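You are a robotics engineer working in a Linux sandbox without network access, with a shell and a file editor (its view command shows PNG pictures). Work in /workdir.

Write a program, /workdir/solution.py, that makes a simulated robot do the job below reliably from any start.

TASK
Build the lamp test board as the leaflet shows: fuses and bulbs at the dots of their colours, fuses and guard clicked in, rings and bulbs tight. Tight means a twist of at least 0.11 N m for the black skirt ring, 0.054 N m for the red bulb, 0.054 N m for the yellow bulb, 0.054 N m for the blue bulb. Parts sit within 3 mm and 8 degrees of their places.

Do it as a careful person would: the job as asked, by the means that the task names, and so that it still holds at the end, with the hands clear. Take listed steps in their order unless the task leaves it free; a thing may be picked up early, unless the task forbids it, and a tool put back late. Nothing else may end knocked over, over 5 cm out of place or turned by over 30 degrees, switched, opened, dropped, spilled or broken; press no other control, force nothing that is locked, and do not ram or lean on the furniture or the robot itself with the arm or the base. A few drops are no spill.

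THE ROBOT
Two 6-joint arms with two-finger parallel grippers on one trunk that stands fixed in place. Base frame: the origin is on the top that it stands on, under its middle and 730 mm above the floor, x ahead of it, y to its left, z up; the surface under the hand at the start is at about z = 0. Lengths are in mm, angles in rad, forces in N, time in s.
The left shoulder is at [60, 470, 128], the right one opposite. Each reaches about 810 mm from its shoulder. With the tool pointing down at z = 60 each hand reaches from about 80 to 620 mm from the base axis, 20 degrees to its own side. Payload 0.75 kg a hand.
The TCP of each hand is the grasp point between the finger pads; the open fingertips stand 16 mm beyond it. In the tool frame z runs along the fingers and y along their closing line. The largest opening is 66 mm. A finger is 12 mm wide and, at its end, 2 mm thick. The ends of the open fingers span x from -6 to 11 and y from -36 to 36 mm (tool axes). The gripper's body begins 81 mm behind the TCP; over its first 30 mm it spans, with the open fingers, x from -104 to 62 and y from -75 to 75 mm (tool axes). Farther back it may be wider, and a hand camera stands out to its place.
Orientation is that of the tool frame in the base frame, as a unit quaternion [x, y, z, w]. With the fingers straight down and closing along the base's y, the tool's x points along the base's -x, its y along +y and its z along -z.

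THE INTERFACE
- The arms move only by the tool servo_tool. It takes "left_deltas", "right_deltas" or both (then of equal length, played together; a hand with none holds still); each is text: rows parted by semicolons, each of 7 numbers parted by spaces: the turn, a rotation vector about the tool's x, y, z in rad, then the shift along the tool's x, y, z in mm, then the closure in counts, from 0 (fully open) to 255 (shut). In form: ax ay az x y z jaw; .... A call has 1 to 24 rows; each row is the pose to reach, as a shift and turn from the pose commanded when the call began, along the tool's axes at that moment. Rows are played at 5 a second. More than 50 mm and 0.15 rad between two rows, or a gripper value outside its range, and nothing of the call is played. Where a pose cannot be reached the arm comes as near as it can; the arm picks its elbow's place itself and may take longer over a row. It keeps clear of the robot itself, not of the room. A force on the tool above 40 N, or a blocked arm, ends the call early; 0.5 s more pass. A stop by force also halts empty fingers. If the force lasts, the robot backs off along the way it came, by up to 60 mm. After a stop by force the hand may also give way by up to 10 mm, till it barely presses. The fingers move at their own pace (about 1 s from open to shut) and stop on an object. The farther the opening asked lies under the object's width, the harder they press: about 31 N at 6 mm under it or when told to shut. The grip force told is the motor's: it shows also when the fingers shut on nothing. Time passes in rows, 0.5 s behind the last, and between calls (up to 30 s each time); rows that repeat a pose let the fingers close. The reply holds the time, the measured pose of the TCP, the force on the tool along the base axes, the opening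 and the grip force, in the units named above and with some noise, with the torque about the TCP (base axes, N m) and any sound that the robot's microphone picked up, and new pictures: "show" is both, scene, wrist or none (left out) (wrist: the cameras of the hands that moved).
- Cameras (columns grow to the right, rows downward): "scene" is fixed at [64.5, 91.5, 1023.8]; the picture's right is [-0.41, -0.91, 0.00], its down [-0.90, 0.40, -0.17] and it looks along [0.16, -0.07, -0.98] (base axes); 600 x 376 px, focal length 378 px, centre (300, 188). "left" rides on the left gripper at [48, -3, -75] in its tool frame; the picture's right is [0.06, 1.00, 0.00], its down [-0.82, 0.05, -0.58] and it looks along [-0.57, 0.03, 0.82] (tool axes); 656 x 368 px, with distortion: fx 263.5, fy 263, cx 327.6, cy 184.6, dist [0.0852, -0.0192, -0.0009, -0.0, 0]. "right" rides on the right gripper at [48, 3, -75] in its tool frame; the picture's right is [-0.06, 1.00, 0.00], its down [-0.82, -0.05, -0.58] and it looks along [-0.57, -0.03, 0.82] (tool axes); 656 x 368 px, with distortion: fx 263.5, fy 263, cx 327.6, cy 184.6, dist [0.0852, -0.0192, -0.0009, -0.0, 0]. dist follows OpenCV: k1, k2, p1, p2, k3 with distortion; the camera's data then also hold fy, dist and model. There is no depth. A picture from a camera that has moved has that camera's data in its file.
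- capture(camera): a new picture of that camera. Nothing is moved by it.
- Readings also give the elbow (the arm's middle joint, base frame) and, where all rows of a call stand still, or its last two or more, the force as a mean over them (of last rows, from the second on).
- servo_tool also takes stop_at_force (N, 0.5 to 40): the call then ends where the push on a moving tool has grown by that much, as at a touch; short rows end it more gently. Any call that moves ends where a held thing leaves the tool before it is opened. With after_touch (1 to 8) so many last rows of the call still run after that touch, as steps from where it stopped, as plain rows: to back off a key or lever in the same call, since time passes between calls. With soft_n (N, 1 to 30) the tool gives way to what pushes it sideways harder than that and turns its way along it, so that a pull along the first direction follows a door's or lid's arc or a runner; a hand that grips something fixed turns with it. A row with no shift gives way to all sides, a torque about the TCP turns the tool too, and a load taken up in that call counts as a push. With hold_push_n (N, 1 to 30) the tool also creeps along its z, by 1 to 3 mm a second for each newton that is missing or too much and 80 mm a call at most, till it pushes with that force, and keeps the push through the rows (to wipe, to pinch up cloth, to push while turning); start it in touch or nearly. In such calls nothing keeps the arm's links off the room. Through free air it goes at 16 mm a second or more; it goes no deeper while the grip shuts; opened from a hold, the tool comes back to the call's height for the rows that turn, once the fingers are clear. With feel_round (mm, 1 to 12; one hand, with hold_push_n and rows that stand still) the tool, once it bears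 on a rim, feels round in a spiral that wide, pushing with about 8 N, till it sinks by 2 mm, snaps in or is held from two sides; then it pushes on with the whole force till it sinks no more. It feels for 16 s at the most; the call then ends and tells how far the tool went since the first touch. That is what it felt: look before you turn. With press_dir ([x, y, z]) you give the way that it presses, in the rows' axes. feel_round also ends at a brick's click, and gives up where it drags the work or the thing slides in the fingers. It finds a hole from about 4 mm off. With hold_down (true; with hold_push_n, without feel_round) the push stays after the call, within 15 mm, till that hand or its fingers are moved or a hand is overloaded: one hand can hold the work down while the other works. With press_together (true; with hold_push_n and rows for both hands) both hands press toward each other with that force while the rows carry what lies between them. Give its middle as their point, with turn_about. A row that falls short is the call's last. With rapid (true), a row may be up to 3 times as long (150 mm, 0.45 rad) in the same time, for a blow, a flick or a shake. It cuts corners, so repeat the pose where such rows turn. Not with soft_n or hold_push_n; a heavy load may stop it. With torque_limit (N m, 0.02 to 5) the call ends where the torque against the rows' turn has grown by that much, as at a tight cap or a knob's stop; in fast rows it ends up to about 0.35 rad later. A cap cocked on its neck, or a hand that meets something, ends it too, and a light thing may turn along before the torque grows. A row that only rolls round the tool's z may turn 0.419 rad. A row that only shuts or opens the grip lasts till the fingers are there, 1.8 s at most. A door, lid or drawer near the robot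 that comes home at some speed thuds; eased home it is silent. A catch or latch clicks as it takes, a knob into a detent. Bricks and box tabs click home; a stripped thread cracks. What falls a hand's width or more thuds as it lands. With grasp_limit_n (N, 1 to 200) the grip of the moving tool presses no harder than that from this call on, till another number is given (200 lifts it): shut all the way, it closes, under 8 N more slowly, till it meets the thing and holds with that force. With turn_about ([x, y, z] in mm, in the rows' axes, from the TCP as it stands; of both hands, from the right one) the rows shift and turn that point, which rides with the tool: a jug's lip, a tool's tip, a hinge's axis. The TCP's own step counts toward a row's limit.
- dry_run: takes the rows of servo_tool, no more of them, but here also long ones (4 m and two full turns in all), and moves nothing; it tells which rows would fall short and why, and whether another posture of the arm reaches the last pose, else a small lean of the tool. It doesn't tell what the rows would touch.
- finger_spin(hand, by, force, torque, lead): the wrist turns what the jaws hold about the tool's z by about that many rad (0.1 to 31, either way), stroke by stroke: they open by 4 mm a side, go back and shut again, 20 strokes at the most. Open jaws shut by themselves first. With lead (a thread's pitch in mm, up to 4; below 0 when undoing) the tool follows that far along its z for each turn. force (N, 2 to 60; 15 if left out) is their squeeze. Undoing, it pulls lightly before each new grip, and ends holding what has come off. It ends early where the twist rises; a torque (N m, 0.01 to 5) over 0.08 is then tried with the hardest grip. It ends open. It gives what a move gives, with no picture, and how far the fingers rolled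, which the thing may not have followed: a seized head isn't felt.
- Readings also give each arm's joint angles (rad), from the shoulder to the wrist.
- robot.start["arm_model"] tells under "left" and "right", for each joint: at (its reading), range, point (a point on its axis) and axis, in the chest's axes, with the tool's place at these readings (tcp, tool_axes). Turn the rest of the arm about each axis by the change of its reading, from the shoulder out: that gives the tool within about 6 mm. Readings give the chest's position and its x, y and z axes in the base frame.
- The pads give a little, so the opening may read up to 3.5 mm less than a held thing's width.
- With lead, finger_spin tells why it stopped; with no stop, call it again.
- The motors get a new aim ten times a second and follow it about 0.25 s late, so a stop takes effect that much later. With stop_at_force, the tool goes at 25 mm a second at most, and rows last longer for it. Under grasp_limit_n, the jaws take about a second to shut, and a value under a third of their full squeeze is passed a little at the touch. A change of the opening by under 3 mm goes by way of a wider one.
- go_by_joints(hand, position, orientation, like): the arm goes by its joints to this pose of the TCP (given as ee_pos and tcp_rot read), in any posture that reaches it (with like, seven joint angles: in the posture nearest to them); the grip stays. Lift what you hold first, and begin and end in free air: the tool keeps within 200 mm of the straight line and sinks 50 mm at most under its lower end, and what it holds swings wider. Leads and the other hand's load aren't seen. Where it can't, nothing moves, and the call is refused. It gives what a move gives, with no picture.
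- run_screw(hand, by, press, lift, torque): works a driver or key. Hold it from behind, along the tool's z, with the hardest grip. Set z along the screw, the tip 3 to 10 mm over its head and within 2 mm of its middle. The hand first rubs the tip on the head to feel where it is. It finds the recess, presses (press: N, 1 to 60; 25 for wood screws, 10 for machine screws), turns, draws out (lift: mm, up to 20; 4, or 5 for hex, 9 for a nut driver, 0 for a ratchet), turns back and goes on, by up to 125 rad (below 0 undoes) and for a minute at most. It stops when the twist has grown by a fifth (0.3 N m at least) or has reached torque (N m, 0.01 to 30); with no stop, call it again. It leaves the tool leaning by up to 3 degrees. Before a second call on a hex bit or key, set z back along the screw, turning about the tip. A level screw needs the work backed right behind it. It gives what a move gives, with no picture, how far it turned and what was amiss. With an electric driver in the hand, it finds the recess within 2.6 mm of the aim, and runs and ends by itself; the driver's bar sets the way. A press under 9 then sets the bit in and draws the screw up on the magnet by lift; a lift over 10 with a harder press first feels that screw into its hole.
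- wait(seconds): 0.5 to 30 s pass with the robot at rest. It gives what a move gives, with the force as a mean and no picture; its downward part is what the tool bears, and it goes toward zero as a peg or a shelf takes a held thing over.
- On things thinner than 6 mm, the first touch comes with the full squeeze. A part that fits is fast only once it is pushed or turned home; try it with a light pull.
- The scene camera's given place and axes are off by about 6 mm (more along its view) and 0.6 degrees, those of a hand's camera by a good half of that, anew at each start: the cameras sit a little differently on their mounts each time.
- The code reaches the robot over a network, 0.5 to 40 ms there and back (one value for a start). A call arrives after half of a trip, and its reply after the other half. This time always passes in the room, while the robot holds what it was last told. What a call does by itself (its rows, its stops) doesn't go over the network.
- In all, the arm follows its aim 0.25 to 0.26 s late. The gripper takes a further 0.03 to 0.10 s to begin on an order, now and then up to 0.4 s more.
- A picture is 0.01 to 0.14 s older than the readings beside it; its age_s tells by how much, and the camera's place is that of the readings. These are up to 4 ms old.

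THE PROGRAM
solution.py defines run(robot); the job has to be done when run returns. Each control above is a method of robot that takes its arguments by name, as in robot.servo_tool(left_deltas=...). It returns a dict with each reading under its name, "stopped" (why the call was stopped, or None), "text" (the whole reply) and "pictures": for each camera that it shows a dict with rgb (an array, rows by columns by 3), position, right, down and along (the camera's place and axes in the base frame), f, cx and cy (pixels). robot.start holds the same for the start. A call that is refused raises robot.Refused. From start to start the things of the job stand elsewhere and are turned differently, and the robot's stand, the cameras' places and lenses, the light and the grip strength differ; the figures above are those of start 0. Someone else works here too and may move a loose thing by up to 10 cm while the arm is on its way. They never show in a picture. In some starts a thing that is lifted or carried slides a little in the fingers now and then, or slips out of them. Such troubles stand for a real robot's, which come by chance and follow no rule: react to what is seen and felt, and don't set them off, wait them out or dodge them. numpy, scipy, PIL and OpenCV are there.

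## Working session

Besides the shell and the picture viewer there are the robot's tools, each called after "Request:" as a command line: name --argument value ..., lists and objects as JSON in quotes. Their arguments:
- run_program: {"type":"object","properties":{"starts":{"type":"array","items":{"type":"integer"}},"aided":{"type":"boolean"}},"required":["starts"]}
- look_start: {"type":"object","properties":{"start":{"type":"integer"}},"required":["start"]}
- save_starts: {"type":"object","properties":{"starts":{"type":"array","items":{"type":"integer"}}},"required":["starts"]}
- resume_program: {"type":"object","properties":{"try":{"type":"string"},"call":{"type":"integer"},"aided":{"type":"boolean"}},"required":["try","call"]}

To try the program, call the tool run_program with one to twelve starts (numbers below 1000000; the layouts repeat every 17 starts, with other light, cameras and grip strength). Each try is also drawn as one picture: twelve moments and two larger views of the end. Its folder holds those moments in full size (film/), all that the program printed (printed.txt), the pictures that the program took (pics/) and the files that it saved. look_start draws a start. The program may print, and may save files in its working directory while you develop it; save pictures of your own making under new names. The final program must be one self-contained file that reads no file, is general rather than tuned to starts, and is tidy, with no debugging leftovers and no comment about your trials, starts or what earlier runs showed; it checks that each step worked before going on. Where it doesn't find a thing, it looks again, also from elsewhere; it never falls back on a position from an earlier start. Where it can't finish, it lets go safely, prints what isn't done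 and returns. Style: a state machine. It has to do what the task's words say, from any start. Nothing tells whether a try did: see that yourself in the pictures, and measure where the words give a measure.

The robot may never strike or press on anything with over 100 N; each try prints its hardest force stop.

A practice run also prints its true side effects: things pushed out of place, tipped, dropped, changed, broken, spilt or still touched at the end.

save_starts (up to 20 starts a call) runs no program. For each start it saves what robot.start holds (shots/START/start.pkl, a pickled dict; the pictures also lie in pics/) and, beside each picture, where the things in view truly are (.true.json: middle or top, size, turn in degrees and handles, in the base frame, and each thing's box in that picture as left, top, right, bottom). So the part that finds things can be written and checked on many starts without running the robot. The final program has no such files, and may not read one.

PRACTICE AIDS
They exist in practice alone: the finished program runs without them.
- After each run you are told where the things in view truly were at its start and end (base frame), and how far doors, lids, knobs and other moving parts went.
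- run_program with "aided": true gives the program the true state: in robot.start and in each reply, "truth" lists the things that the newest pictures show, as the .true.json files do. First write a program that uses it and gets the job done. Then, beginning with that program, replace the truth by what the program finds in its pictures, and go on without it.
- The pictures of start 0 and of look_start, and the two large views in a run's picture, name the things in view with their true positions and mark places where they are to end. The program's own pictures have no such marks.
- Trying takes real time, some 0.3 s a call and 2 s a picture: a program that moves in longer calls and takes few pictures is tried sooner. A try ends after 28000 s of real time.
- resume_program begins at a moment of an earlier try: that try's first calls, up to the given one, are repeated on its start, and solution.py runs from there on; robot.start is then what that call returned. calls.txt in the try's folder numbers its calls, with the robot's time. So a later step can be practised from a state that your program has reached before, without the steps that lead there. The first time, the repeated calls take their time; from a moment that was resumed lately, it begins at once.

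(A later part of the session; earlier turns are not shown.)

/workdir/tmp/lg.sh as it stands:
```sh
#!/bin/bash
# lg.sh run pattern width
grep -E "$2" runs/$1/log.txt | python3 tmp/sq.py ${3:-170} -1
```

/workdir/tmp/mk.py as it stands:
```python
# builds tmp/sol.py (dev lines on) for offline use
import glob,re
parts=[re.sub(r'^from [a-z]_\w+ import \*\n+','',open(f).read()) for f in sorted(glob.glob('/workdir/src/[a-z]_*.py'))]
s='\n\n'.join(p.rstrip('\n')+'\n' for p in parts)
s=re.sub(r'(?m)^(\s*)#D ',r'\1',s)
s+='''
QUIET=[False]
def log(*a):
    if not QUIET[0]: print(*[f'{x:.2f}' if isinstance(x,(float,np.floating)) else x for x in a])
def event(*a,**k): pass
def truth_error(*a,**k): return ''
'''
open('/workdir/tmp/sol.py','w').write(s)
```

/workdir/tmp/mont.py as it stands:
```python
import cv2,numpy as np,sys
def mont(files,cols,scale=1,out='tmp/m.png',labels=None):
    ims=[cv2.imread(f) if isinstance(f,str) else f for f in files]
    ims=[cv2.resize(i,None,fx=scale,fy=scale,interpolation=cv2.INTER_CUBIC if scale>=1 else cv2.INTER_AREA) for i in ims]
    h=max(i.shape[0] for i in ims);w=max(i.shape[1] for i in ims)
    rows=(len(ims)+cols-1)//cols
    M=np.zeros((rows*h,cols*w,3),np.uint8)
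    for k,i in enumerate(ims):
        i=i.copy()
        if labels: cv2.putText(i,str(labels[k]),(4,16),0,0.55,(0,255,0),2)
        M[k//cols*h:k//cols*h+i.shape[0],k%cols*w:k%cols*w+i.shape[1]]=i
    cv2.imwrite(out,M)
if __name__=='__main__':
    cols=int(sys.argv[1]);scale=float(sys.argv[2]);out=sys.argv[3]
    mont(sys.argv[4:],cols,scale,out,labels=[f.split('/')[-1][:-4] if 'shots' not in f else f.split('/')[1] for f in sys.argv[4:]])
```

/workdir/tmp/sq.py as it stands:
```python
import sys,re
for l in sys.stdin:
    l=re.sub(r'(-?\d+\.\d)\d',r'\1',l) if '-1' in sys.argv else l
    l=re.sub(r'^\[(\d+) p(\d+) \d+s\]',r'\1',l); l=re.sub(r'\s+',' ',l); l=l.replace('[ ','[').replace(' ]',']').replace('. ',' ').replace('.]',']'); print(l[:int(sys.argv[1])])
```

Request:
run_program --starts '[34,35,36,39,40,42]' --aided true

```text
start 34: the program ran to its end; ended at 1737 s after 1252 calls; force stops 0; side effects: none; picture: runs/019_start34/film.png
truly, at the start (base frame, mm): wooden lamp base middle [242.0, -43.0, 17.0], turned -84.0 degrees; cream holder foot middle [93.0, 14.0, 12.0], turned 65.0 degrees; brass lamp shell middle [175.0, -272.0, 13.0], turned 11.0 degrees; cream holder foot middle [194.0, 200.0, 12.0], turned 99.0 degrees; brass lamp shell middle [252.0, -369.0, 13.0], turned -98.0 degrees; cream holder foot middle [369.0, 265.0, 12.0], turned 67.0 degrees; brass lamp shell middle [511.0, -286.0, 13.0], turned 2.0 degrees; black skirt ring middle [65.0, -196.0, 14.0], turned 43.0 degrees; red bulb middle [408.0, 33.0, 41.0], turned -106.0 degrees; red fuse middle [367.0, -223.0, 9.0], turned -162.0 degrees; black skirt ring middle [269.0, -254.0, 14.0], turned -113.0 degrees; yellow bulb middle [391.0, -24.0, 41.0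], turned -106.0 degrees; yellow fuse middle [370.0, -116.0, 14.0], turned -88.0 degrees; black skirt ring middle [341.0, -320.0, 14.0], turned 104.0 degrees; blue bulb middle [424.0, 91.0, 41.0], turned -106.0 degrees; blue fuse middle [371.0, -166.0, 14.0], turned -88.0 degrees
truly, at the end (base frame, mm): wooden lamp base middle [242.0, -43.0, 17.0], turned -84.0 degrees; cream holder foot middle [275.0, -136.0, 31.0], turned 96.0 degrees; brass lamp shell middle [257.0, 55.0, 40.0], turned -88.0 degrees; cream holder foot middle [266.0, -40.0, 31.0], turned 95.0 degrees; cream holder foot middle [256.0, 54.0, 31.0], turned 94.0 degrees; black skirt ring middle [256.0, 54.0, 43.0], turned 50.0 degrees; red bulb middle [257.0, 55.0, 66.0], turned 75.0 degrees; red fuse middle [195.0, 3.0, 31.0], turned -84.0 degrees; black skirt ring middle [266.0, -40.0, 43.0], turned -100.0 degrees; yellow bulb middle [265.0, -40.0, 66.0], turned 67.0 degrees; yellow fuse middle [200.0, -47.0, 31.0], turned -84.0 degrees; black skirt ring middle [275.0, -136.0, 43.0], turned 127.0 degrees; blue bulb middle [287.0, -132.0, 70.0], turned 107.0 degrees; blue fuse middle [205.0, -96.0, 31.0], turned -84.0 degrees; clear fuse guard middle [200.0, -47.0, 30.0], turned -84.0 degrees; grey dimmer module middle [285.0, -480.0, 14.0], turned -90.0 degrees
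Not done: blue bulb at the blue dot

start 35: the program ran to its end; ended at 518 s after 385 calls; force stops 0; side effects: none; picture: runs/019_start35/film.png
truly, at the start (base frame, mm): wooden lamp base middle [312.0, 111.0, 17.0], turned -92.0 degrees; cream holder foot middle [65.0, 220.0, 12.0], turned -9.0 degrees; brass lamp shell middle [110.0, 14.0, 13.0], turned 120.0 degrees; cream holder foot middle [149.0, 148.0, 12.0], turned -139.0 degrees; brass lamp shell middle [346.0, -82.0, 13.0], turned -23.0 degrees; cream holder foot middle [344.0, 338.0, 12.0], turned 54.0 degrees; brass lamp shell middle [465.0, -209.0, 13.0], turned -158.0 degrees; black skirt ring middle [243.0, -95.0, 14.0], turned -177.0 degrees; red bulb middle [442.0, 168.0, 41.0], turned -89.0 degrees; red fuse middle [420.0, -67.0, 14.0], turned -87.0 degrees; black skirt ring middle [327.0, -172.0, 14.0], turned -87.0 degrees; yellow bulb middle [444.0, 108.0, 41.0], turned -89.0 degrees; yellow fuse middle [414.0, 32.0, 14.0], turned -87.0 degrees; black skirt ring middle [440.0, -141.0, 14.0], turned -83.0 degrees; blue bulb middle [463.0, 353.0, 37.0], turned -170.0 degrees; blue fuse middle [417.0, -17.0, 14.0], turned -87.0 degrees
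truly, at the end (base frame, mm): wooden lamp base middle [313.0, 111.0, 17.0], turned -92.0 degrees; cream holder foot middle [336.0, 109.0, 31.0], turned 88.0 degrees; brass lamp shell middle [340.0, 205.0, 40.0], turned -94.0 degrees; cream holder foot middle [332.0, 14.0, 31.0], turned -92.0 degrees; brass lamp shell middle [346.0, -82.0, 13.0], turned -23.0 degrees; cream holder foot middle [340.0, 205.0, 31.0], turned 88.0 degrees; brass lamp shell middle [465.0, -209.0, 13.0], turned -158.0 degrees; black skirt ring middle [243.0, -95.0, 14.0], turned -177.0 degrees; red bulb middle [442.0, 168.0, 41.0], turned -89.0 degrees; red fuse middle [273.0, 162.0, 31.0], turned -92.0 degrees; black skirt ring middle [327.0, -172.0, 14.0], turned -87.0 degrees; yellow bulb middle [444.0, 108.0, 41.0], turned -89.0 degrees; yellow fuse middle [271.0, 113.0, 31.0], turned -92.0 degrees; black skirt ring middle [440.0, -141.0, 14.0], turned -83.0 degrees; blue bulb middle [463.0, 353.0, 37.0], turned -170.0 degrees; blue fuse middle [268.0, 62.0, 31.0], turned -92.0 degrees
Not done: brass shell at the yellow dot, brass shell at the blue dot, black ring at the red dot, black ring at the yellow dot, black ring at the blue dot, red bulb at the red dot, yellow bulb at the yellow dot, blue bulb at the blue dot

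start 36: the program ran to its end; ended at 1340 s after 971 calls; force stops 0; side effects: none; picture: runs/019_start36/film.png
truly, at the start (base frame, mm): wooden lamp base middle [255.0, -80.0, 17.0], turned -90.0 degrees; cream holder foot middle [293.0, 143.0, 12.0], turned 156.0 degrees; brass lamp shell middle [42.0, -175.0, 13.0], turned 77.0 degrees; cream holder foot middle [176.0, 274.0, 12.0], turned 107.0 degrees; brass lamp shell middle [473.0, -385.0, 13.0], turned -156.0 degrees; cream holder foot middle [353.0, 284.0, 12.0], turned -166.0 degrees; brass lamp shell middle [10.0, -114.0, 13.0], turned -101.0 degrees; black skirt ring middle [237.0, -321.0, 14.0], turned 88.0 degrees; red bulb middle [406.0, 4.0, 41.0], turned -84.0 degrees; red fuse middle [395.0, -252.0, 5.0], turned -92.0 degrees; black skirt ring middle [320.0, -291.0, 14.0], turned 12.0 degrees; yellow bulb middle [413.0, -56.0, 41.0], turned -84.0 degrees; yellow fuse middle [370.0, -125.0, 14.0], turned -90.0 degrees; black skirt ring middle [366.0, -361.0, 14.0], turned 167.0 degrees; blue bulb middle [259.0, 219.0, 37.0], turned -15.0 degrees; blue fuse middle [370.0, -175.0, 14.0], turned -90.0 degrees
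truly, at the end (base frame, mm): wooden lamp base middle [254.0, -41.0, 17.0], turned -88.0 degrees; cream holder foot middle [280.0, -135.0, 31.0], turned 91.0 degrees; cream holder foot middle [278.0, -40.0, 31.0], turned -90.0 degrees; brass lamp shell middle [280.0, -135.0, 40.0], turned -92.0 degrees; cream holder foot middle [275.0, 55.0, 31.0], turned 90.0 degrees; brass lamp shell middle [275.0, 56.0, 40.0], turned -92.0 degrees; black skirt ring middle [278.0, -40.0, 43.0], turned 98.0 degrees; red bulb middle [275.0, 56.0, 66.0], turned 78.0 degrees; red fuse middle [211.0, 7.0, 31.0], turned -88.0 degrees; black skirt ring middle [275.0, 55.0, 43.0], turned 36.0 degrees; yellow bulb middle [278.0, -40.0, 66.0], turned 115.0 degrees; yellow fuse middle [212.0, -41.0, 31.0], turned -88.0 degrees; black skirt ring middle [280.0, -135.0, 43.0], turned -164.0 degrees; blue bulb middle [280.0, -135.0, 66.0], turned 114.0 degrees; blue fuse middle [214.0, -91.0, 31.0], turned -88.0 degrees; clear fuse guard middle [212.0, -42.0, 30.0], turned -88.0 degrees
The lamp test board is built.

start 39: the program ran to its end; ended at 1543 s after 1189 calls; force stops 0; side effects: none; picture: runs/019_start39/film.png
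truly, at the start (base frame, mm): wooden lamp base middle [316.0, 17.0, 17.0], turned -90.0 degrees; cream holder foot middle [354.0, 219.0, 12.0], turned -149.0 degrees; brass lamp shell middle [115.0, 3.0, 13.0], turned -39.0 degrees; cream holder foot middle [376.0, 352.0, 12.0], turned -86.0 degrees; brass lamp shell middle [204.0, 37.0, 13.0], turned -1.0 degrees; cream holder foot middle [470.0, 307.0, 12.0], turned 73.0 degrees; brass lamp shell middle [343.0, -259.0, 13.0], turned -153.0 degrees; black skirt ring middle [106.0, -139.0, 14.0], turned -122.0 degrees; red bulb middle [442.0, 136.0, 41.0], turned -100.0 degrees; red fuse middle [425.0, -112.0, 14.0], turned -86.0 degrees; black skirt ring middle [234.0, -215.0, 14.0], turned -119.0 degrees; yellow bulb middle [432.0, 77.0, 41.0], turned -100.0 degrees; yellow fuse middle [418.0, -12.0, 14.0], turned -86.0 degrees; black skirt ring middle [463.0, -185.0, 14.0], turned -129.0 degrees; blue bulb middle [453.0, 195.0, 41.0], turned -100.0 degrees; blue fuse middle [421.0, -62.0, 14.0], turned -86.0 degrees
truly, at the end (base frame, mm): wooden lamp base middle [353.0, 16.0, 17.0], turned -89.0 degrees; cream holder foot middle [377.0, -79.0, 31.0], turned 90.0 degrees; cream holder foot middle [376.0, 112.0, 31.0], turned -91.0 degrees; cream holder foot middle [377.0, 16.0, 31.0], turned 91.0 degrees; black skirt ring middle [376.0, 112.0, 43.0], turned -76.0 degrees; red bulb middle [376.0, 112.0, 66.0], turned 86.0 degrees; red fuse middle [310.0, 66.0, 31.0], turned -89.0 degrees; black skirt ring middle [377.0, -79.0, 43.0], turned -108.0 degrees; yellow bulb middle [378.0, 16.0, 66.0], turned 79.0 degrees; yellow fuse middle [311.0, 15.0, 31.0], turned -89.0 degrees; black skirt ring middle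 [377.0, 16.0, 43.0], turned -114.0 degrees; blue bulb middle [377.0, -79.0, 66.0], turned 25.0 degrees; blue fuse middle [311.0, -34.0, 31.0], turned -89.0 degrees; clear fuse guard middle [311.0, 16.0, 30.0], turned -89.0 degrees; grey dimmer module middle [335.0, -380.0, 14.0], turned -90.0 degrees; white outlet module middle [260.0, -380.0, 11.0], turned -90.0 degrees
The lamp test board is built.

start 40: the program ran to its end; ended at 2216 s after 1584 calls; force stops 0; side effects: none; picture: runs/019_start40/film.png
truly, at the start (base frame, mm): wooden lamp base middle [208.0, 84.0, 17.0], turned 95.0 degrees; cream holder foot middle [133.0, 345.0, 12.0], turned 97.0 degrees; brass lamp shell middle [54.0, -217.0, 13.0], turned 19.0 degrees; cream holder foot middle [340.0, 382.0, 12.0], turned 165.0 degrees; brass lamp shell middle [109.0, -286.0, 13.0], turned -21.0 degrees; cream holder foot middle [394.0, 299.0, 12.0], turned -82.0 degrees; brass lamp shell middle [420.0, -299.0, 13.0], turned 151.0 degrees; black skirt ring middle [168.0, -121.0, 14.0], turned -47.0 degrees; red bulb middle [334.0, 166.0, 41.0], turned -88.0 degrees; red fuse middle [278.0, -233.0, 5.0], turned 26.0 degrees; black skirt ring middle [190.0, -210.0, 14.0], turned -97.0 degrees; yellow bulb middle [336.0, 106.0, 41.0], turned -88.0 degrees; yellow fuse middle [357.0, -2.0, 5.0], turned -103.0 degrees; black skirt ring middle [342.0, -251.0, 14.0], turned -72.0 degrees; blue bulb middle [332.0, 226.0, 41.0], turned -88.0 degrees; blue fuse middle [321.0, -27.0, 14.0], turned -92.0 degrees
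truly, at the end (base frame, mm): wooden lamp base middle [261.0, 38.0, 17.0], turned 99.0 degrees; cream holder foot middle [241.0, 27.0, 37.0], turned -148.0 degrees; cream holder foot middle [222.0, 129.0, 31.0], turned 99.0 degrees; cream holder foot middle [252.0, -59.0, 31.0], turned -81.0 degrees; brass lamp shell middle [252.0, -60.0, 40.0], turned -84.0 degrees; black skirt ring middle [222.0, 129.0, 43.0], turned -50.0 degrees; red bulb middle [252.0, -60.0, 66.0], turned 84.0 degrees; red fuse middle [310.0, -4.0, 31.0], turned 99.0 degrees; black skirt ring middle [239.0, 30.0, 48.0], turned 20.0 degrees; yellow bulb middle [235.0, 37.0, 70.0], turned -170.0 degrees; yellow fuse middle [302.0, 45.0, 31.0], turned -81.0 degrees; black skirt ring middle [252.0, -59.0, 43.0], turned -37.0 degrees; blue bulb middle [222.0, 129.0, 66.0], turned 72.0 degrees; blue fuse middle [294.0, 94.0, 31.0], turned -81.0 degrees; clear fuse guard middle [302.0, 45.0, 30.0], turned -81.0 degrees; grey dimmer module middle [285.0, -380.0, 14.0], turned -90.0 degrees
Not done: yellow bulb at the yellow dot

start 42: the program ran to its end; ended at 1289 s after 960 calls; force stops 0; side effects: none; picture: runs/019_start42/film.png
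truly, at the start (base frame, mm): wooden lamp base middle [257.0, -131.0, 17.0], turned -90.0 degrees; cream holder foot middle [117.0, -56.0, 12.0], turned 5.0 degrees; brass lamp shell middle [363.0, -284.0, 13.0], turned -143.0 degrees; cream holder foot middle [197.0, 184.0, 12.0], turned 166.0 degrees; brass lamp shell middle [80.0, -299.0, 13.0], turned -166.0 degrees; cream holder foot middle [398.0, 146.0, 12.0], turned 128.0 degrees; brass lamp shell middle [147.0, -159.0, 13.0], turned -18.0 degrees; black skirt ring middle [63.0, -174.0, 14.0], turned -41.0 degrees; red bulb middle [302.0, 124.0, 41.0], turned -83.0 degrees; red fuse middle [368.0, -184.0, 14.0], turned -100.0 degrees; black skirt ring middle [283.0, -333.0, 14.0], turned -40.0 degrees; yellow bulb middle [310.0, 65.0, 41.0], turned -83.0 degrees; yellow fuse middle [385.0, -85.0, 14.0], turned -100.0 degrees; black skirt ring middle [359.0, -357.0, 14.0], turned 174.0 degrees; blue bulb middle [294.0, 184.0, 41.0], turned -83.0 degrees; blue fuse middle [376.0, -135.0, 14.0], turned -100.0 degrees
truly, at the end (base frame, mm): wooden lamp base middle [257.0, -131.0, 17.0], turned -90.0 degrees; cream holder foot middle [280.0, -225.0, 31.0], turned -92.0 degrees; cream holder foot middle [281.0, -35.0, 31.0], turned 90.0 degrees; cream holder foot middle [281.0, -131.0, 31.0], turned 88.0 degrees; black skirt ring middle [281.0, -35.0, 43.0], turned -57.0 degrees; red bulb middle [281.0, -35.0, 66.0], turned 108.0 degrees; red fuse middle [215.0, -80.0, 31.0], turned -90.0 degrees; black skirt ring middle [281.0, -131.0, 43.0], turned -10.0 degrees; yellow bulb middle [280.0, -131.0, 66.0], turned 93.0 degrees; yellow fuse middle [215.0, -131.0, 31.0], turned -90.0 degrees; black skirt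 ring middle [280.0, -225.0, 43.0], turned 143.0 degrees; blue bulb middle [280.0, -225.0, 66.0], turned 32.0 degrees; blue fuse middle [214.0, -180.0, 31.0], turned -90.0 degrees; clear fuse guard middle [215.0, -130.0, 30.0], turned -90.0 degrees; grey dimmer module middle [285.0, -480.0, 14.0], turned -90.0 degrees; black pilot module middle [285.0, -420.0, 14.0], turned -90.0 degrees
The lamp test board is built.
```

```bash
cd /workdir; for s in 34 35 36 39 40 42; do tail -1 runs/019_start$s/log.txt; done; tmp/lg.sh 019_start42 "SWEEP|rolled|tightened|TIGHT|TROUBLE|>" 170 | head -90
```

```text
[1252 p200 1737s] real 2396.35 cpu 158.35
[385 p74 518s] real 791.16 cpu 124.38
[971 p106 1340s] real 2030.22 cpu 121.73
[1189 p130 1543s] real 2292.68 cpu 152.23
[1584 p218 2216s] real 3162.44 cpu 159.55
[960 p109 1289s] real 2041.33 cpu 135.55
82 > servo_tool heard: snap 
107 > servo_tool heard: snap 
149 > servo_tool heard: snap 
173 > servo_tool heard: snap 
438 SWEEP right -2.6 5.2 
450 rolled [-0.7 0.3 2.3] w 41.9 12.3 F [-4.2 -5.8 3.4] tw -0.1 lead [-1 11 7 -0 -2 10] turned 5.1 tw -134 drag 134 
461 rolled [-0.7 0.5 -0.5] w 41.6 12.0 F [1 -0.3 5.9] tw -0.0 lead [-1 13 5 -2 3 9] turned 10.3 tw -77 drag 134 
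469 > servo_tool stopped in row 11 (right hand): the torque grew by the amount asked; the commanded pose is now the measured one 
469 rolled [-0.8 -0.2 -2.9] w 42.6 13.5 F [0.2 -0.8 -0.2] tw 0.1 lead [0 19 10 0 0 0] turned 12.7 tw 142 drag 134 
478 tightened [1.0 0.8 -2.5] w 42.8 13.3 F [1 -1.8 4.6] tw -0.4 lead [1 14 6 3 4 23] turned 12.7 tw -398 drag 134 
482 TIGHT black ring at the red dot 12.7 0.7 [-0.5 -0.4 -1.5 -0.5 -0.4 -0] base 257,-131 -90 | foot -96,24 z19-43 y178 t0 | shell -95,24 z27-52 y-2 t0 | ring -96,24 z29-5
509 SWEEP right -2.6 5.2 
519 rolled [-0.5 -0.2 -0.7] w 43.0 10.6 F [-1.9 -3 4.5] tw -0.1 lead [-1 11 6 1 0 9] turned 5.1 tw -137 drag 132 
527 rolled [-0.7 0.7 -2.3] w 43.2 11.3 F [-0.7 -0.5 4.7] tw -0.0 lead [-1 11 5 -2 2 13] turned 10.3 tw -86 drag 132 
538 > servo_tool stopped in row 11 (right hand): the torque grew by the amount asked; the commanded pose is now the measured one 
538 rolled [-0.9 -0.5 -2.8] w 41.9 11.4 F [-0.6 -1 0.7] tw 0.2 lead [0 14 10 0 0 0] turned 12.7 tw 222 drag 132 
548 tightened [0.3 -0.1 -3.9] w 42.3 11.7 F [1.4 -0.2 3.4] tw -0.4 lead [-1 11 4 4 4 19] turned 12.7 tw -397 drag 132 
552 TIGHT black ring at the yellow dot 12.7 0.7 [0.3 -0.3 -0.7 -0.4 -0.1 0] base 257,-131 -90 | shell 1,23 z27-52 y-3 t0 | foot 0,24 z19-43 y178 t0 | ring 0,24 z29-56 y80
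608 SWEEP right -2.6 5.2 
619 rolled [0.4 0.1 -2.4] w 42.1 10.9 F [0.4 -1.2 2.8] tw -0.1 lead [1 1 4 -0 3 16] turned 5.1 tw -160 drag 81 
628 rolled [-0.2 1.2 -3.5] w 42.1 11.3 F [-0.9 -0.4 4.3] tw -0.0 lead [-2 9 3 -4 4 6] turned 10.3 tw -61 drag 81 
639 > servo_tool stopped in row 15 (right hand): the torque grew by the amount asked; the commanded pose is now the measured one 
639 rolled [-2.6 0.3 -3.1] w 42.8 11.7 F [-1.2 1.7 -0.1] tw 0.1 lead [0 11 9 0 0 0] turned 13.7 tw 179 drag 94 
649 tightened [3.3 -0.3 -4.2] w 42.3 12.6 F [0.7 -2.5 3.5] tw -0.3 lead [5 10 4 9 7 12] turned 13.7 tw -319 drag 94 
653 TIGHT black ring at the blue dot 13.7 0.7 [-0.6 -0.3 -0.9 -0.4 0 -0] base 257,-131 -90 | foot 94,23 z19-43 y-2 t0 | shell 94,23 z27-52 y178 t0 | ring 94,23 z29-56 y23
681 SWEEP right -2.6 5.2 
692 rolled [-1.3 0.0 -0.3] w 43.2 7.0 F [-4.2 -7.5 1] tw -0.1 lead [-2 11 2 -0 2 12] turned 5.1 tw -115 drag 106 
701 > servo_tool stopped in row 19 (right hand): the torque grew by the amount asked; the commanded pose is now the measured one 
701 rolled [-0.9 0.3 -0.9] w 43.9 7.7 F [1 1.1 0.8] tw 0.1 lead [0 18 10 0 0 0] turned 9.5 tw 113 drag 108 
711 tightened [3.5 -0.3 0.2] w 42.8 6.4 F [1 -2.3 5.3] tw -0.2 lead [5 15 5 7 5 7] turned 9.5 tw -275 drag 108 
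716 TIGHT red bulb at the red dot 9.5 0.9 [-1 -0.6 -1.2 0 0 0] base 257,-131 -90 | foot -96,24 z19-43 y180 t0 | shell -96,24 z27-52 y-3 t0 | ring -96,24 z29-56 y33 t0 | b
741 SWEEP right -2.6 5.2 
751 rolled [0.1 0.4 -0.2] w 43.0 6.8 F [-2.1 -1.9 2.1] tw -0.1 lead [-2 7 5 -2 -0 12] turned 5.1 tw -167 drag 96 
760 > servo_tool stopped in row 21 (right hand): the torque grew by the amount asked; the commanded pose is now the measured one 
760 rolled [-1.8 1.4 -1.1] w 43.0 6.1 F [0 1 1.2] tw 0.1 lead [0 14 10 0 0 0] turned 9.8 tw 131 drag 104 
771 tightened [4.1 -0.1 -2.1] w 42.8 6.9 F [3.4 2.5 6.4] tw -0.2 lead [4 10 7 8 2 7] turned 9.8 tw -215 drag 109 
781 > servo_tool stopped in row 3 (right hand): the torque grew by the amount asked; the commanded pose is now the measured one 
781 rolled [-0.9 -0.2 -5.1] w 43.2 6.8 F [1.7 2.6 0.1] tw 0.1 lead [0 14 10 0 0 0] turned 10.6 tw 159 drag 109 
791 tightened [1.2 0.0 -4.1] w 43.5 8.7 F [0.4 -1.7 3.4] tw -0.3 lead [0 10 4 7 2 13] turned 10.6 tw -338 drag 109 
796 TIGHT yellow bulb at the yellow dot 10.6 0.9 [-0.2 0.1 1.1 0 0 -0] base 257,-131 -90 | shell 0,23 z27-52 y-4 t0 | foot 0,24 z19-43 y178 t0 | ring 0,24 z29-56 y80 t0 |
846 SWEEP right -2.6 5.2 
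856 rolled [-0.5 -0.7 -1.3] w 43.5 7.2 F [-3.6 -3.9 1.3] tw -0.1 lead [0 6 4 -1 -1 8] turned 5.1 tw -146 drag 149 
865 > servo_tool stopped in row 19 (right hand): the torque grew by the amount asked; the commanded pose is now the measured one 
865 rolled [-0.5 1.6 -2.6] w 43.5 6.2 F [-0.1 0.6 0.6] tw 0.1 lead [0 10 10 0 0 0] turned 9.6 tw 178 drag 149 
875 tightened [2.0 -0.9 -5.5] w 42.1 6.3 F [-0.7 -1.8 1.5] tw -0.2 lead [3 6 4 7 3 8] turned 9.6 tw -257 drag 149 
884 > servo_tool stopped in row 3 (right hand): the torque grew by the amount asked; the commanded pose is now the measured one 
884 rolled [2.2 0.1 -3.3] w 42.3 7.6 F [0.8 0.9 -0.1] tw 0.1 lead [0 10 10 0 0 0] turned 10.2 tw 120 drag 149 
895 tightened [3.0 -1.4 -4.5] w 42.1 7.4 F [0.1 -3.1 4.4] tw -0.2 lead [5 8 4 9 1 6] turned 10.2 tw -227 drag 149 
905 > servo_tool stopped in row 3 (right hand): the torque grew by the amount asked; the commanded pose is now the measured one 
905 rolled [2.3 0.1 -4.0] w 42.3 6.7 F [2.7 1.2 0.4] tw 0.0 lead [0 10 10 0 0 0] turned 10.9 tw 83 drag 149 
916 tightened [1.1 0.1 -3.5] w 43.0 8.5 F [-2.2 -1.4 4] tw -0.2 lead [-3 8 5 4 4 10] turned 10.9 tw -202 drag 149 
925 > servo_tool stopped in row 3 (right hand): the torque grew by the amount asked; the commanded pose is now the measured one 
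925 rolled [1.7 -0.2 -2.4] w 43.0 6.6 F [2 0.2 -0.2] tw 0.0 lead [0 10 10 0 0 0] turned 11.5 tw 81 drag 149 
935 tightened [1.8 0.1 -2.8] w 43.0 10.0 F [1.4 -1.1 4.3] tw -0.2 lead [1 12 5 6 2 6] turned 11.5 tw -281 drag 149 
944 > servo_tool stopped in row 3 (right hand): the torque grew by the amount asked; the commanded pose is now the measured one 
944 rolled [0.4 0.3 -3.8] w 43.5 6.0 F [-0.4 0.3 -0.1] tw 0.1 lead [0 10 10 0 0 0] turned 12.1 tw 148 drag 149 
954 tightened [0.7 0.4 -4.8] w 42.6 10.9 F [0.6 -0.6 4] tw -0.3 lead [-2 8 4 5 2 8] turned 12.1 tw -306 drag 149 
959 TIGHT blue bulb at the blue dot 12.1 0.9 [-0.9 0.1 -0.8 0 0 0] base 257,-131 -90 | foot 94,23 z19-43 y-2 t0 | shell 94,23 z27-52 y176 t0 | ring 94,23 z29-56 y233 t0 |
```

```bash
cd /workdir; tmp/lg.sh 019_start35 "." 190 | tail -42
```

```text
344 -- approach 
348 seen 0.8 1.0 [-0.2 -0 0.1 -0.2 0.2 -133.3] (-1,3,-2;47) 
348 -- choose 
348 PLAN brass shell at the blue dot 0.5 right True [463.8 -206.1 -1.9 -0.1 0 -110.9] [329.5 16.5 27 -0 -0 -92] [5.1 0 32.8 162.9 -67.5 -12.2] 
348 -- approach 
352 seen 0.8 1.0 [0 -0.1 -0 -0.2 0.3 133.1] (-1,3,-2;0) 
352 -- choose 
352 PLAN brass shell at the blue dot 0.5 right True [463.8 -206.1 -1.9 -0.6 0.1 -157.8] [329.5 16.5 27 -0 -0 -92] [5.1 0 32.8 162.9 -67.5 -12.2] 
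352 -- approach 
356 seen 0.8 1.0 [0.1 0 0.1 -0.2 0.3 -136.8] (-1,3,-2;43) 
356 -- choose 
356 PLAN brass shell at the blue dot 0.5 right True [463.7 -206.1 -1.8 -0.2 0 -114.7] [329.5 16.5 27 -0 -0 -92] [5.1 0 32.8 162.9 -67.5 -12.2] 
356 -- approach 
360 seen 0.9 1.0 [-0.3 0 -0.2 -0.3 -0.1 -43] (-1,3,-3;0) 
360 -- choose 
360 PLAN brass shell at the blue dot 0.5 right True [463.8 -205.9 -2 -0.5 0.2 -157.7] [329.5 16.5 27 -0 -0 -92] [5.1 0 32.8 162.9 -67.5 -12.2] 
360 -- approach 
364 seen 0.8 1.0 [0.2 0.1 0.7 -0.4 0 -179.7] (-1,3,-2;1) 
364 -- choose 
364 PLAN brass shell at the blue dot 0.5 right True [463.6 -206.1 -1.4 -0.2 0.2 -157.4] [329.5 16.5 27 -0 -0 -92] [5.1 0 32.8 162.9 -67.5 -12.2] 
364 -- approach 
368 seen 0.8 1.0 [-0.2 -0 -0.4 -0.1 -0 -179.8] (-1,3,-2;1) 
368 -- choose 
368 PLAN brass shell at the blue dot 0.5 right True [463.8 -205.9 -1.8 -0.1 0.3 -157.2] [329.5 16.5 27 -0 -0 -92] [5.1 0 32.8 162.9 -67.5 -12.2] 
368 -- approach 
372 seen 0.8 1.0 [0.2 -0.2 0.4 0 0.1 -180] (-1,3,-2;1) 
372 -- choose 
372 PLAN brass shell at the blue dot 0.5 right True [463.6 -205.8 -1.4 -0.1 0.2 -157.2] [329.5 16.5 27 -0 -0 -92] [5.1 0 32.8 162.9 -67.5 -12.2] 
372 -- approach 
376 seen 0.8 1.0 [-0.1 0.3 -0.6 0.1 -0.1 41.8] (-1,3,-2;43) 
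376 -- choose 
376 PLAN brass shell at the blue dot 0.5 right True [463.8 -206 -2 -0.2 0.1 -115.4] [329.5 16.5 27 -0 -0 -92] [5.1 0 32.8 162.9 -67.5 -12.2] 
376 -- approach 
380 seen 0.9 1.0 [0.3 0 0 -0.2 -0.1 -42.2] (-1,3,-2;0) 
380 -- choose 
380 PLAN brass shell at the blue dot 0.5 right True [463.7 -206.3 -2 -0.5 0.1 -157.6] [329.5 16.5 27 -0 -0 -92] [5.1 0 32.8 162.9 -67.5 -12.2] 
380 -- approach 
384 seen 0.8 1.0 [-0.1 -0.1 0.3 -0.3 0.3 -137] (-1,3,-2;43) 
384 -- choose 
384 -- finish 
385 -- report 
385 real 791.1 cpu 124.3 
```

```bash
cd /workdir; cat tmp/show.py; cat tmp/load.py | head -60; grep -E "seen" runs/019_start35/log.txt | tail -16 | cut -c1-140
```

```text
# show.py run:pic[:x,y,z[:r]] ...  -> tmp/a.png  (crop round a point; default: 30 mm below the tool)
from load import *
import os
if os.path.exists('tmp/a.png'): os.remove('tmp/a.png')
ims=[]
for a in sys.argv[1:]:
    f=a.split(':'); v=next(views('runs/'+f[0],lambda e:e['pic']==int(f[1])))
    p=np.array(f[2].split(','),float) if len(f)>2 and ',' in f[2] else apply(v.e['tool'],(0,0,float(f[2]) if len(f)>2 and f[2] else 40))
    ims.append(crop(v,p,float(f[3]) if len(f)>3 else 50,330))
while len(ims)%3 and len(ims)>3: ims.append(ims[0]*0)
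cv2.imwrite('tmp/a.png',np.vstack([np.hstack(ims[i:i+3]) for i in range(0,len(ims),3)]))
import sys,pickle,glob,json; sys.path[:0]=['tmp','src']
import cv2,numpy as np
from mont import mont
np.set_printoptions(precision=2,suppress=True,linewidth=200)
def pics(run): return sorted([f for f in glob.glob(run+'/pics/*.png') if not f.split('/')[-1].startswith('000_')],key=lambda f:int(f.split('/')[-1].split('_')[0]))
def picture(f):
    d=json.load(open(f[:-4]+'.json')); d['rgb']=cv2.imread(f)[:,:,::-1].copy(); return d
def events(run): return pickle.load(open(run+'/events.pkl','rb'))
import mk
from sol import *
import sol
class Fake:
    def __init__(s,run,E=None):
        E=E or events(run); s.start=dict(E[0]['start']); s.start['pictures']={n:picture(f'{run}/pics/000_{n}.png') for n in('left','right','scene')}
def draw(v,fits,sc=2,im=None,col=(0,255,0)):
    if im is None: im=cv2.resize(v.rgb[:,:,::-1],None,fx=sc,fy=sc,interpolation=cv2.INTER_CUBIC)
    for f in fits:
        P=apply(f.local,f.match.edges.points) if hasattr(f,'local') else f
        for u in (v.image_of(P)+0.5)*sc-0.5: cv2.circle(im,tuple(np.round(u).astype(int)),(sc>2)+(sc>6)*2,col,-1)
    return im
def outline(v,im,sc=2,mask=None):
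    cs,_=cv2.findContours(cv2.resize(v.hidden if mask is None else mask,None,fx=sc,fy=sc,interpolation=0),cv2.RETR_LIST,1); cv2.drawContours(im,cs,-1,(255,255,0),1); return im
def views(run,test=lambda e:True):
    P=pics(run);E=events(run); cal=[e for e in E if e['kind']=='calibrated']; rb=Fake(run,E); arms={n:Arm(rb,n) for n in('left','right')}
    for a,o,m in zip(arms.values(),cal[0]['offsets'],cal[0]['mounts']): a.offsets,a.mount=o,m
    for e in E:
        if e['kind']=='view' and test(e):
            v=View(picture(P[e['pic']-1]),e['q']); a=arms[e['arm']]; v.camera=a.camera_at(v.q); hide_fingers(v,a.mount,e['width']); v.e=e; v.arm=a; v.run=run; v.board=cal[0]['board']; yield v
def crop(v,p,r,size=300,im=None,sc=1,flip=True):
    c=v.project(np.array(p,float)); h=r*263/length(p-v.camera[:3,3]); k=size/(2*h)
    M=np.array([[k/sc,0,size/2-k*(c[0]+.5-.5/sc)],[0,k/sc,size/2-k*(c[1]+.5-.5/sc)]]); o=cv2.warpAffine(v.rgb[:,:,::-1] if im is None else im,M,(size,size),flags=cv2.INTER_CUBIC)
    return o[::-1,::-1].copy() if flip else o
def kinds(): return [Fuse(c) for c in COLOURS]+[Guard(),Foot(),Shell(),Ring()]+[Bulb(c) for c in COLOURS]
def same(k,t): return t['name'].split()[-1]==k.name.split()[-1] and t['name'].split()[0]==k.name.split()[0]
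def tmid(t):
    c=np.array(t['centre'])
    if t['name'].endswith('bulb'): c=c+14*Z if t['tilt']<30 else c+14*level(np.radians(t['yaw']+90))
    return c
def alltruth(E,upto=10**9):
    T=[]
    for e in E:
        if e['n']>upto: break
        for t in e.get('truth') or []:
            if not any(u['name']==t['name'] and length(np.subtract(u['centre'],t['centre']))<10 for u in T): T.append(t)
    return T
[324 p59 463s]   seen 0.89 1.00 [   0.4    0.1   -2.3    0.2   -0.2 -151.7] (-1,3,-3;27)
[328 p60 466s]   seen 0.90 1.00 [ -0.1   0.    0.1  -0.1  -0.3 -26.9] (-1,3,-2;0)
[332 p61 469s]   seen 0.89 1.00 [  -0.1    0.3   -0.2   -0.3    0.3 -141.8] (-1,3,-3;38)
[336 p62 473s]   seen 0.91 1.00 [  0.2  -0.4   0.1  -0.3  -0.3 -38.1] (-1,3,-2;0)
[340 p63 476s]   seen 0.88 1.00 [  -0.5   -0.1    0.    -0.4    0.4 -133.5] (-1,3,-2;47)
[344 p64 480s]   seen 0.89 1.00 [  0.4  -0.2   0.   -0.2  -0.3 -46.4] (-1,3,-2;0)
[348 p65 484s]   seen 0.88 1.00 [  -0.2   -0.     0.1   -0.2    0.2 -133.3] (-1,3,-2;47)
[352 p66 488s]   seen 0.89 1.00 [  0.   -0.1  -0.   -0.2   0.3 133.1] (-1,3,-2;0)
[356 p67 492s]   seen 0.88 1.00 [   0.1    0.     0.1   -0.2    0.3 -136.8] (-1,3,-2;43)
[360 p68 495s]   seen 0.91 1.00 [ -0.3   0.   -0.2  -0.3  -0.1 -43. ] (-1,3,-3;0)
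[364 p69 499s]   seen 0.87 1.00 [   0.2    0.1    0.7   -0.4    0.  -179.7] (-1,3,-2;1)
[368 p70 501s]   seen 0.86 1.00 [  -0.2   -0.    -0.4   -0.1   -0.  -179.8] (-1,3,-2;1)
[372 p71 504s]   seen 0.88 1.00 [   0.2   -0.2    0.4    0.     0.1 -180. ] (-1,3,-2;1)
[376 p72 506s]   seen 0.87 1.00 [-0.1  0.3 -0.6  0.1 -0.1 41.8] (-1,3,-2;43)
[380 p73 510s]   seen 0.93 1.00 [  0.3   0.    0.   -0.2  -0.1 -42.2] (-1,3,-2;0)
[384 p74 513s]   seen 0.88 1.00 [  -0.1   -0.1    0.3   -0.3    0.3 -137. ] (-1,3,-2;43)
```

```bash
cd /workdir; cat tmp/mk.py; python3 tmp/show.py 019_start35:59:464,-206,13:35 019_start35:60:464,-206,13:35 019_start35:61:464,-206,13:35 019_start35:63:464,-206,13:35 019_start35:69:464,-206,13:35 019_start35:72:464,-206,13:35
```

```text
# builds tmp/sol.py (dev lines on) for offline use
import glob,re
parts=[re.sub(r'^from [a-z]_\w+ import \*\n+','',open(f).read()) for f in sorted(glob.glob('/workdir/src/[a-z]_*.py'))]
s='\n\n'.join(p.rstrip('\n')+'\n' for p in parts)
s=re.sub(r'(?m)^(\s*)#D ',r'\1',s)
s+='''
QUIET=[False]
def log(*a):
    if not QUIET[0]: print(*[f'{x:.2f}' if isinstance(x,(float,np.floating)) else x for x in a])
def event(*a,**k): pass
def truth_error(*a,**k): return ''
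'''
open('/workdir/tmp/sol.py','w').write(s)
```

View /workdir/tmp/a.png

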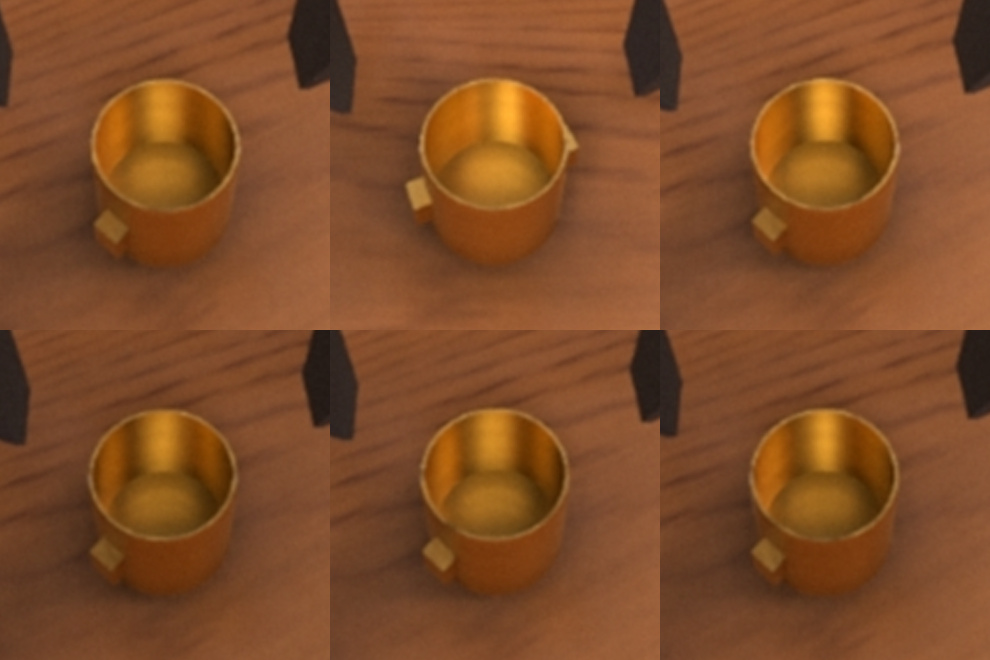

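```bash
cd /workdir; sed -n 200,326p src/b_view.py
```

```text
    """The outline of a box as the eye sees it; with a weight for them, also the edges between its visible faces."""
    corners, edges = np.array([low, high], float), [line(0 * X, X, Y)[:0]]
    shown = np.array([eye < corners[0], eye > corners[1]])
    for axis, i, j in itertools.product(range(3), (0, 1), (0, 1)):
        u, v = (axis + 1) % 3, (axis + 2) % 3
        ends = corners.copy()
        ends[:, u], ends[:, v] = corners[i, u], corners[j, v]
        inward = unit(corners.mean(0) - ends.mean(0))
        if shown[i, u] != shown[j, v]:
            edges.append(line(*ends, inward, change, step))
        elif shown[i, u] and creases:
            edges.append(line(*ends, unit(np.cross(ends[1] - ends[0], eye - ends[0])), ANY, step, creases))
    edges = joined(edges)
    return edges[np.abs((unit(eye - edges.points) * edges.along).sum(1)) < 0.93]


def beside(edges, eye, radius, bottom, top):
    """Those edge points that an upright cylinder round the origin does not hide."""
    points, sight = edges.points, eye - edges.points
    shares = np.clip((np.array([[bottom], [top]]) - points[:, 2]) / (sight[:, 2] + 1e-9), 0, 1)
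    nearest = -(points * sight)[:, :2].sum(1) / ((sight[:, :2] ** 2).sum(1) + 1e-9)
    passing = points + sight * np.clip(nearest, shares.min(0), shares.max(0))[:, None]
    return edges[(np.hypot(passing[:, 0], passing[:, 1]) > radius) | (shares.max(0) == 0)]


class Match:
    """The steps of colour that a picture shows across a model's edges."""

    STEP = 0.5
    FAINT = 0.09

    def __init__(self, view, edges, local, reach, hidden=None):
        seen = edges.moved(local)
        pixels = view.image_of(seen.points)
        keep = view.shows(pixels, hidden) & (seen.points[:, 2] > 10)
        self.view, self.edges, self.pixels = view, edges[keep], pixels[keep]
        seen = seen[keep]
        along = unit(view.image_of(seen.points + 0.2 * seen.along) - self.pixels)
        normal = np.c_[-along[:, 1], along[:, 0]]
        inward = view.image_of(seen.points + 0.2 * seen.inward) - self.pixels
        self.normal = normal * np.where((normal * inward).sum(1) < 0, -1, 1)[:, None]
        steps = np.arange(-reach - 1.5, reach + 1.6, self.STEP)
        path = self.pixels[:, None] + steps[None, :, None] * self.normal[:, None]
        tone = sum(view.sample(view.tone, path + side * along[:, None]) for side in (-1.2, 0, 1.2)) / 3
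        light = tone ** 2
        rise = (light[:, 3:] - light[:, :-3]) / (3 * self.STEP)
        slope = self.measure(rise)
        strength = self.measure((tone[:, 3:] - tone[:, :-3]) / (3 * self.STEP))[:, 1:-1]
        before, here, after = slope[:, :-2], slope[:, 1:-1], slope[:, 2:]
        peak = (here >= before) & (here > after) & (strength > self.FAINT)
        peak &= view.shows(path[:, 2:-3], hidden)
        bend = np.minimum(before - 2 * here + after, -1e-6)
        self.offset = steps[2:-3] + self.STEP * (0.5 + np.clip(0.5 * (before - after) / bend, -0.5, 0.5))
        self.strength = np.where(peak, strength, 0.0)

    def __len__(self):
        return len(self.pixels)

    def measure(self, rise):
        """The rise in the colour that each edge expects, or in any colour."""
        change = self.edges.change[:, None]
        return np.where(change.any(2), (rise * change).sum(2), np.linalg.norm(rise, axis=2))

    def across(self, local):
        """How far each model point has moved across its edge, in pixels."""
        pixels = self.view.image_of(apply(local, self.edges.points))
        return ((pixels - self.pixels) * self.normal).sum(1)

    def nearest(self, across, scale):
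        """For each point the miss of the likeliest step, and how much it counts."""
        miss = self.offset - across[:, None]
        merit = self.strength / (self.strength + 0.5) / (1 + (miss / scale) ** 2)
        rows, best = np.arange(len(miss)), merit.argmax(1)
        miss, merit = miss[rows, best], merit[rows, best]
        return miss, merit / (1 + (miss / scale) ** 2) * self.edges.weight

    def best_slide(self, reach):
        """How far each point goes across its edge when the whole model slides to where it meets the most steps."""
        merit = self.strength ** 2 / (self.strength ** 2 + 0.3 ** 2) * self.edges.weight[:, None]
        merit = np.max([np.roll(merit, k, 1) * (1 - (k / 4.5) ** 2) for k in range(-3, 4)], 0)
        slides = np.array(list(itertools.product(np.arange(-reach, reach + 0.1), repeat=2)))
        slides = slides[np.hypot(*slides.T) <= reach]
        across = slides @ self.normal.T
        columns = np.clip(((across + reach) / self.STEP + 1).astype(int), 0, merit.shape[1] - 1)
        return across[merit[np.arange(len(merit)), columns].sum(1).argmax()]

    def support(self, local):
        """The share of the model's edges that the picture confirms."""
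        near = np.abs(self.offset - self.across(local)[:, None]) < 1.0
        strength = (self.strength * near).max(1)
        return float(np.average(np.minimum(strength / 0.25, 1.0), weights=self.edges.weight))


class Fit:
    """A model's pose in the camera's axes, moved till its edges lie on those of the picture.

    place(values) gives that pose; spread tells how far each value is expected to be from zero.
    """

    def __init__(self, view, edges_for, place, spread, reaches=(8, 4, 2.5), hidden=None, start=None):
        spread = np.asarray(spread, float)
        values = np.zeros(len(spread)) if start is None else np.array(start, float)
        nudges = np.diag(np.minimum(spread, 1.0) * 1e-3)
        self.support, self.count, self.share = 0.0, 0, 0.0
        self.information = np.zeros((len(spread),) * 2)
        for reach in reaches:
            local = place(values)
            edges = edges_for(inverse(local)[:3, 3])
            match = Match(view, edges, local, reach, hidden)
            if len(match) < 8:
                break
            slopes = np.stack([match.across(place(values + d)) / d.sum() for d in nudges], 1)
            origin = values
            if reach > 4:
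                weighted = 0.3 * slopes.T * match.edges.weight
                values = values + np.linalg.solve(weighted @ slopes + np.diag(spread ** -2),
                                                  weighted @ match.best_slide(reach))
            for scale in np.geomspace(min(0.6 * reach, 2 + 0.1 * reach), np.clip(0.15 * reach, 0.6, 1.5), 6):
                miss, weight = match.nearest(slopes @ (values - origin), scale)
                self.information = 2.0 * (slopes.T * weight) @ slopes
                pull = 2.0 * slopes.T @ (weight * miss) - values / spread ** 2
                values = values + np.linalg.solve(self.information + np.diag(spread ** -2), pull)
        else:
            self.support = match.support(place(values))
            self.count, self.share = len(match), len(match) / len(edges)
        self.match, self.values, self.local = match, values, place(values)
        self.covariance = np.linalg.inv(self.information + np.diag(spread ** -2))
```

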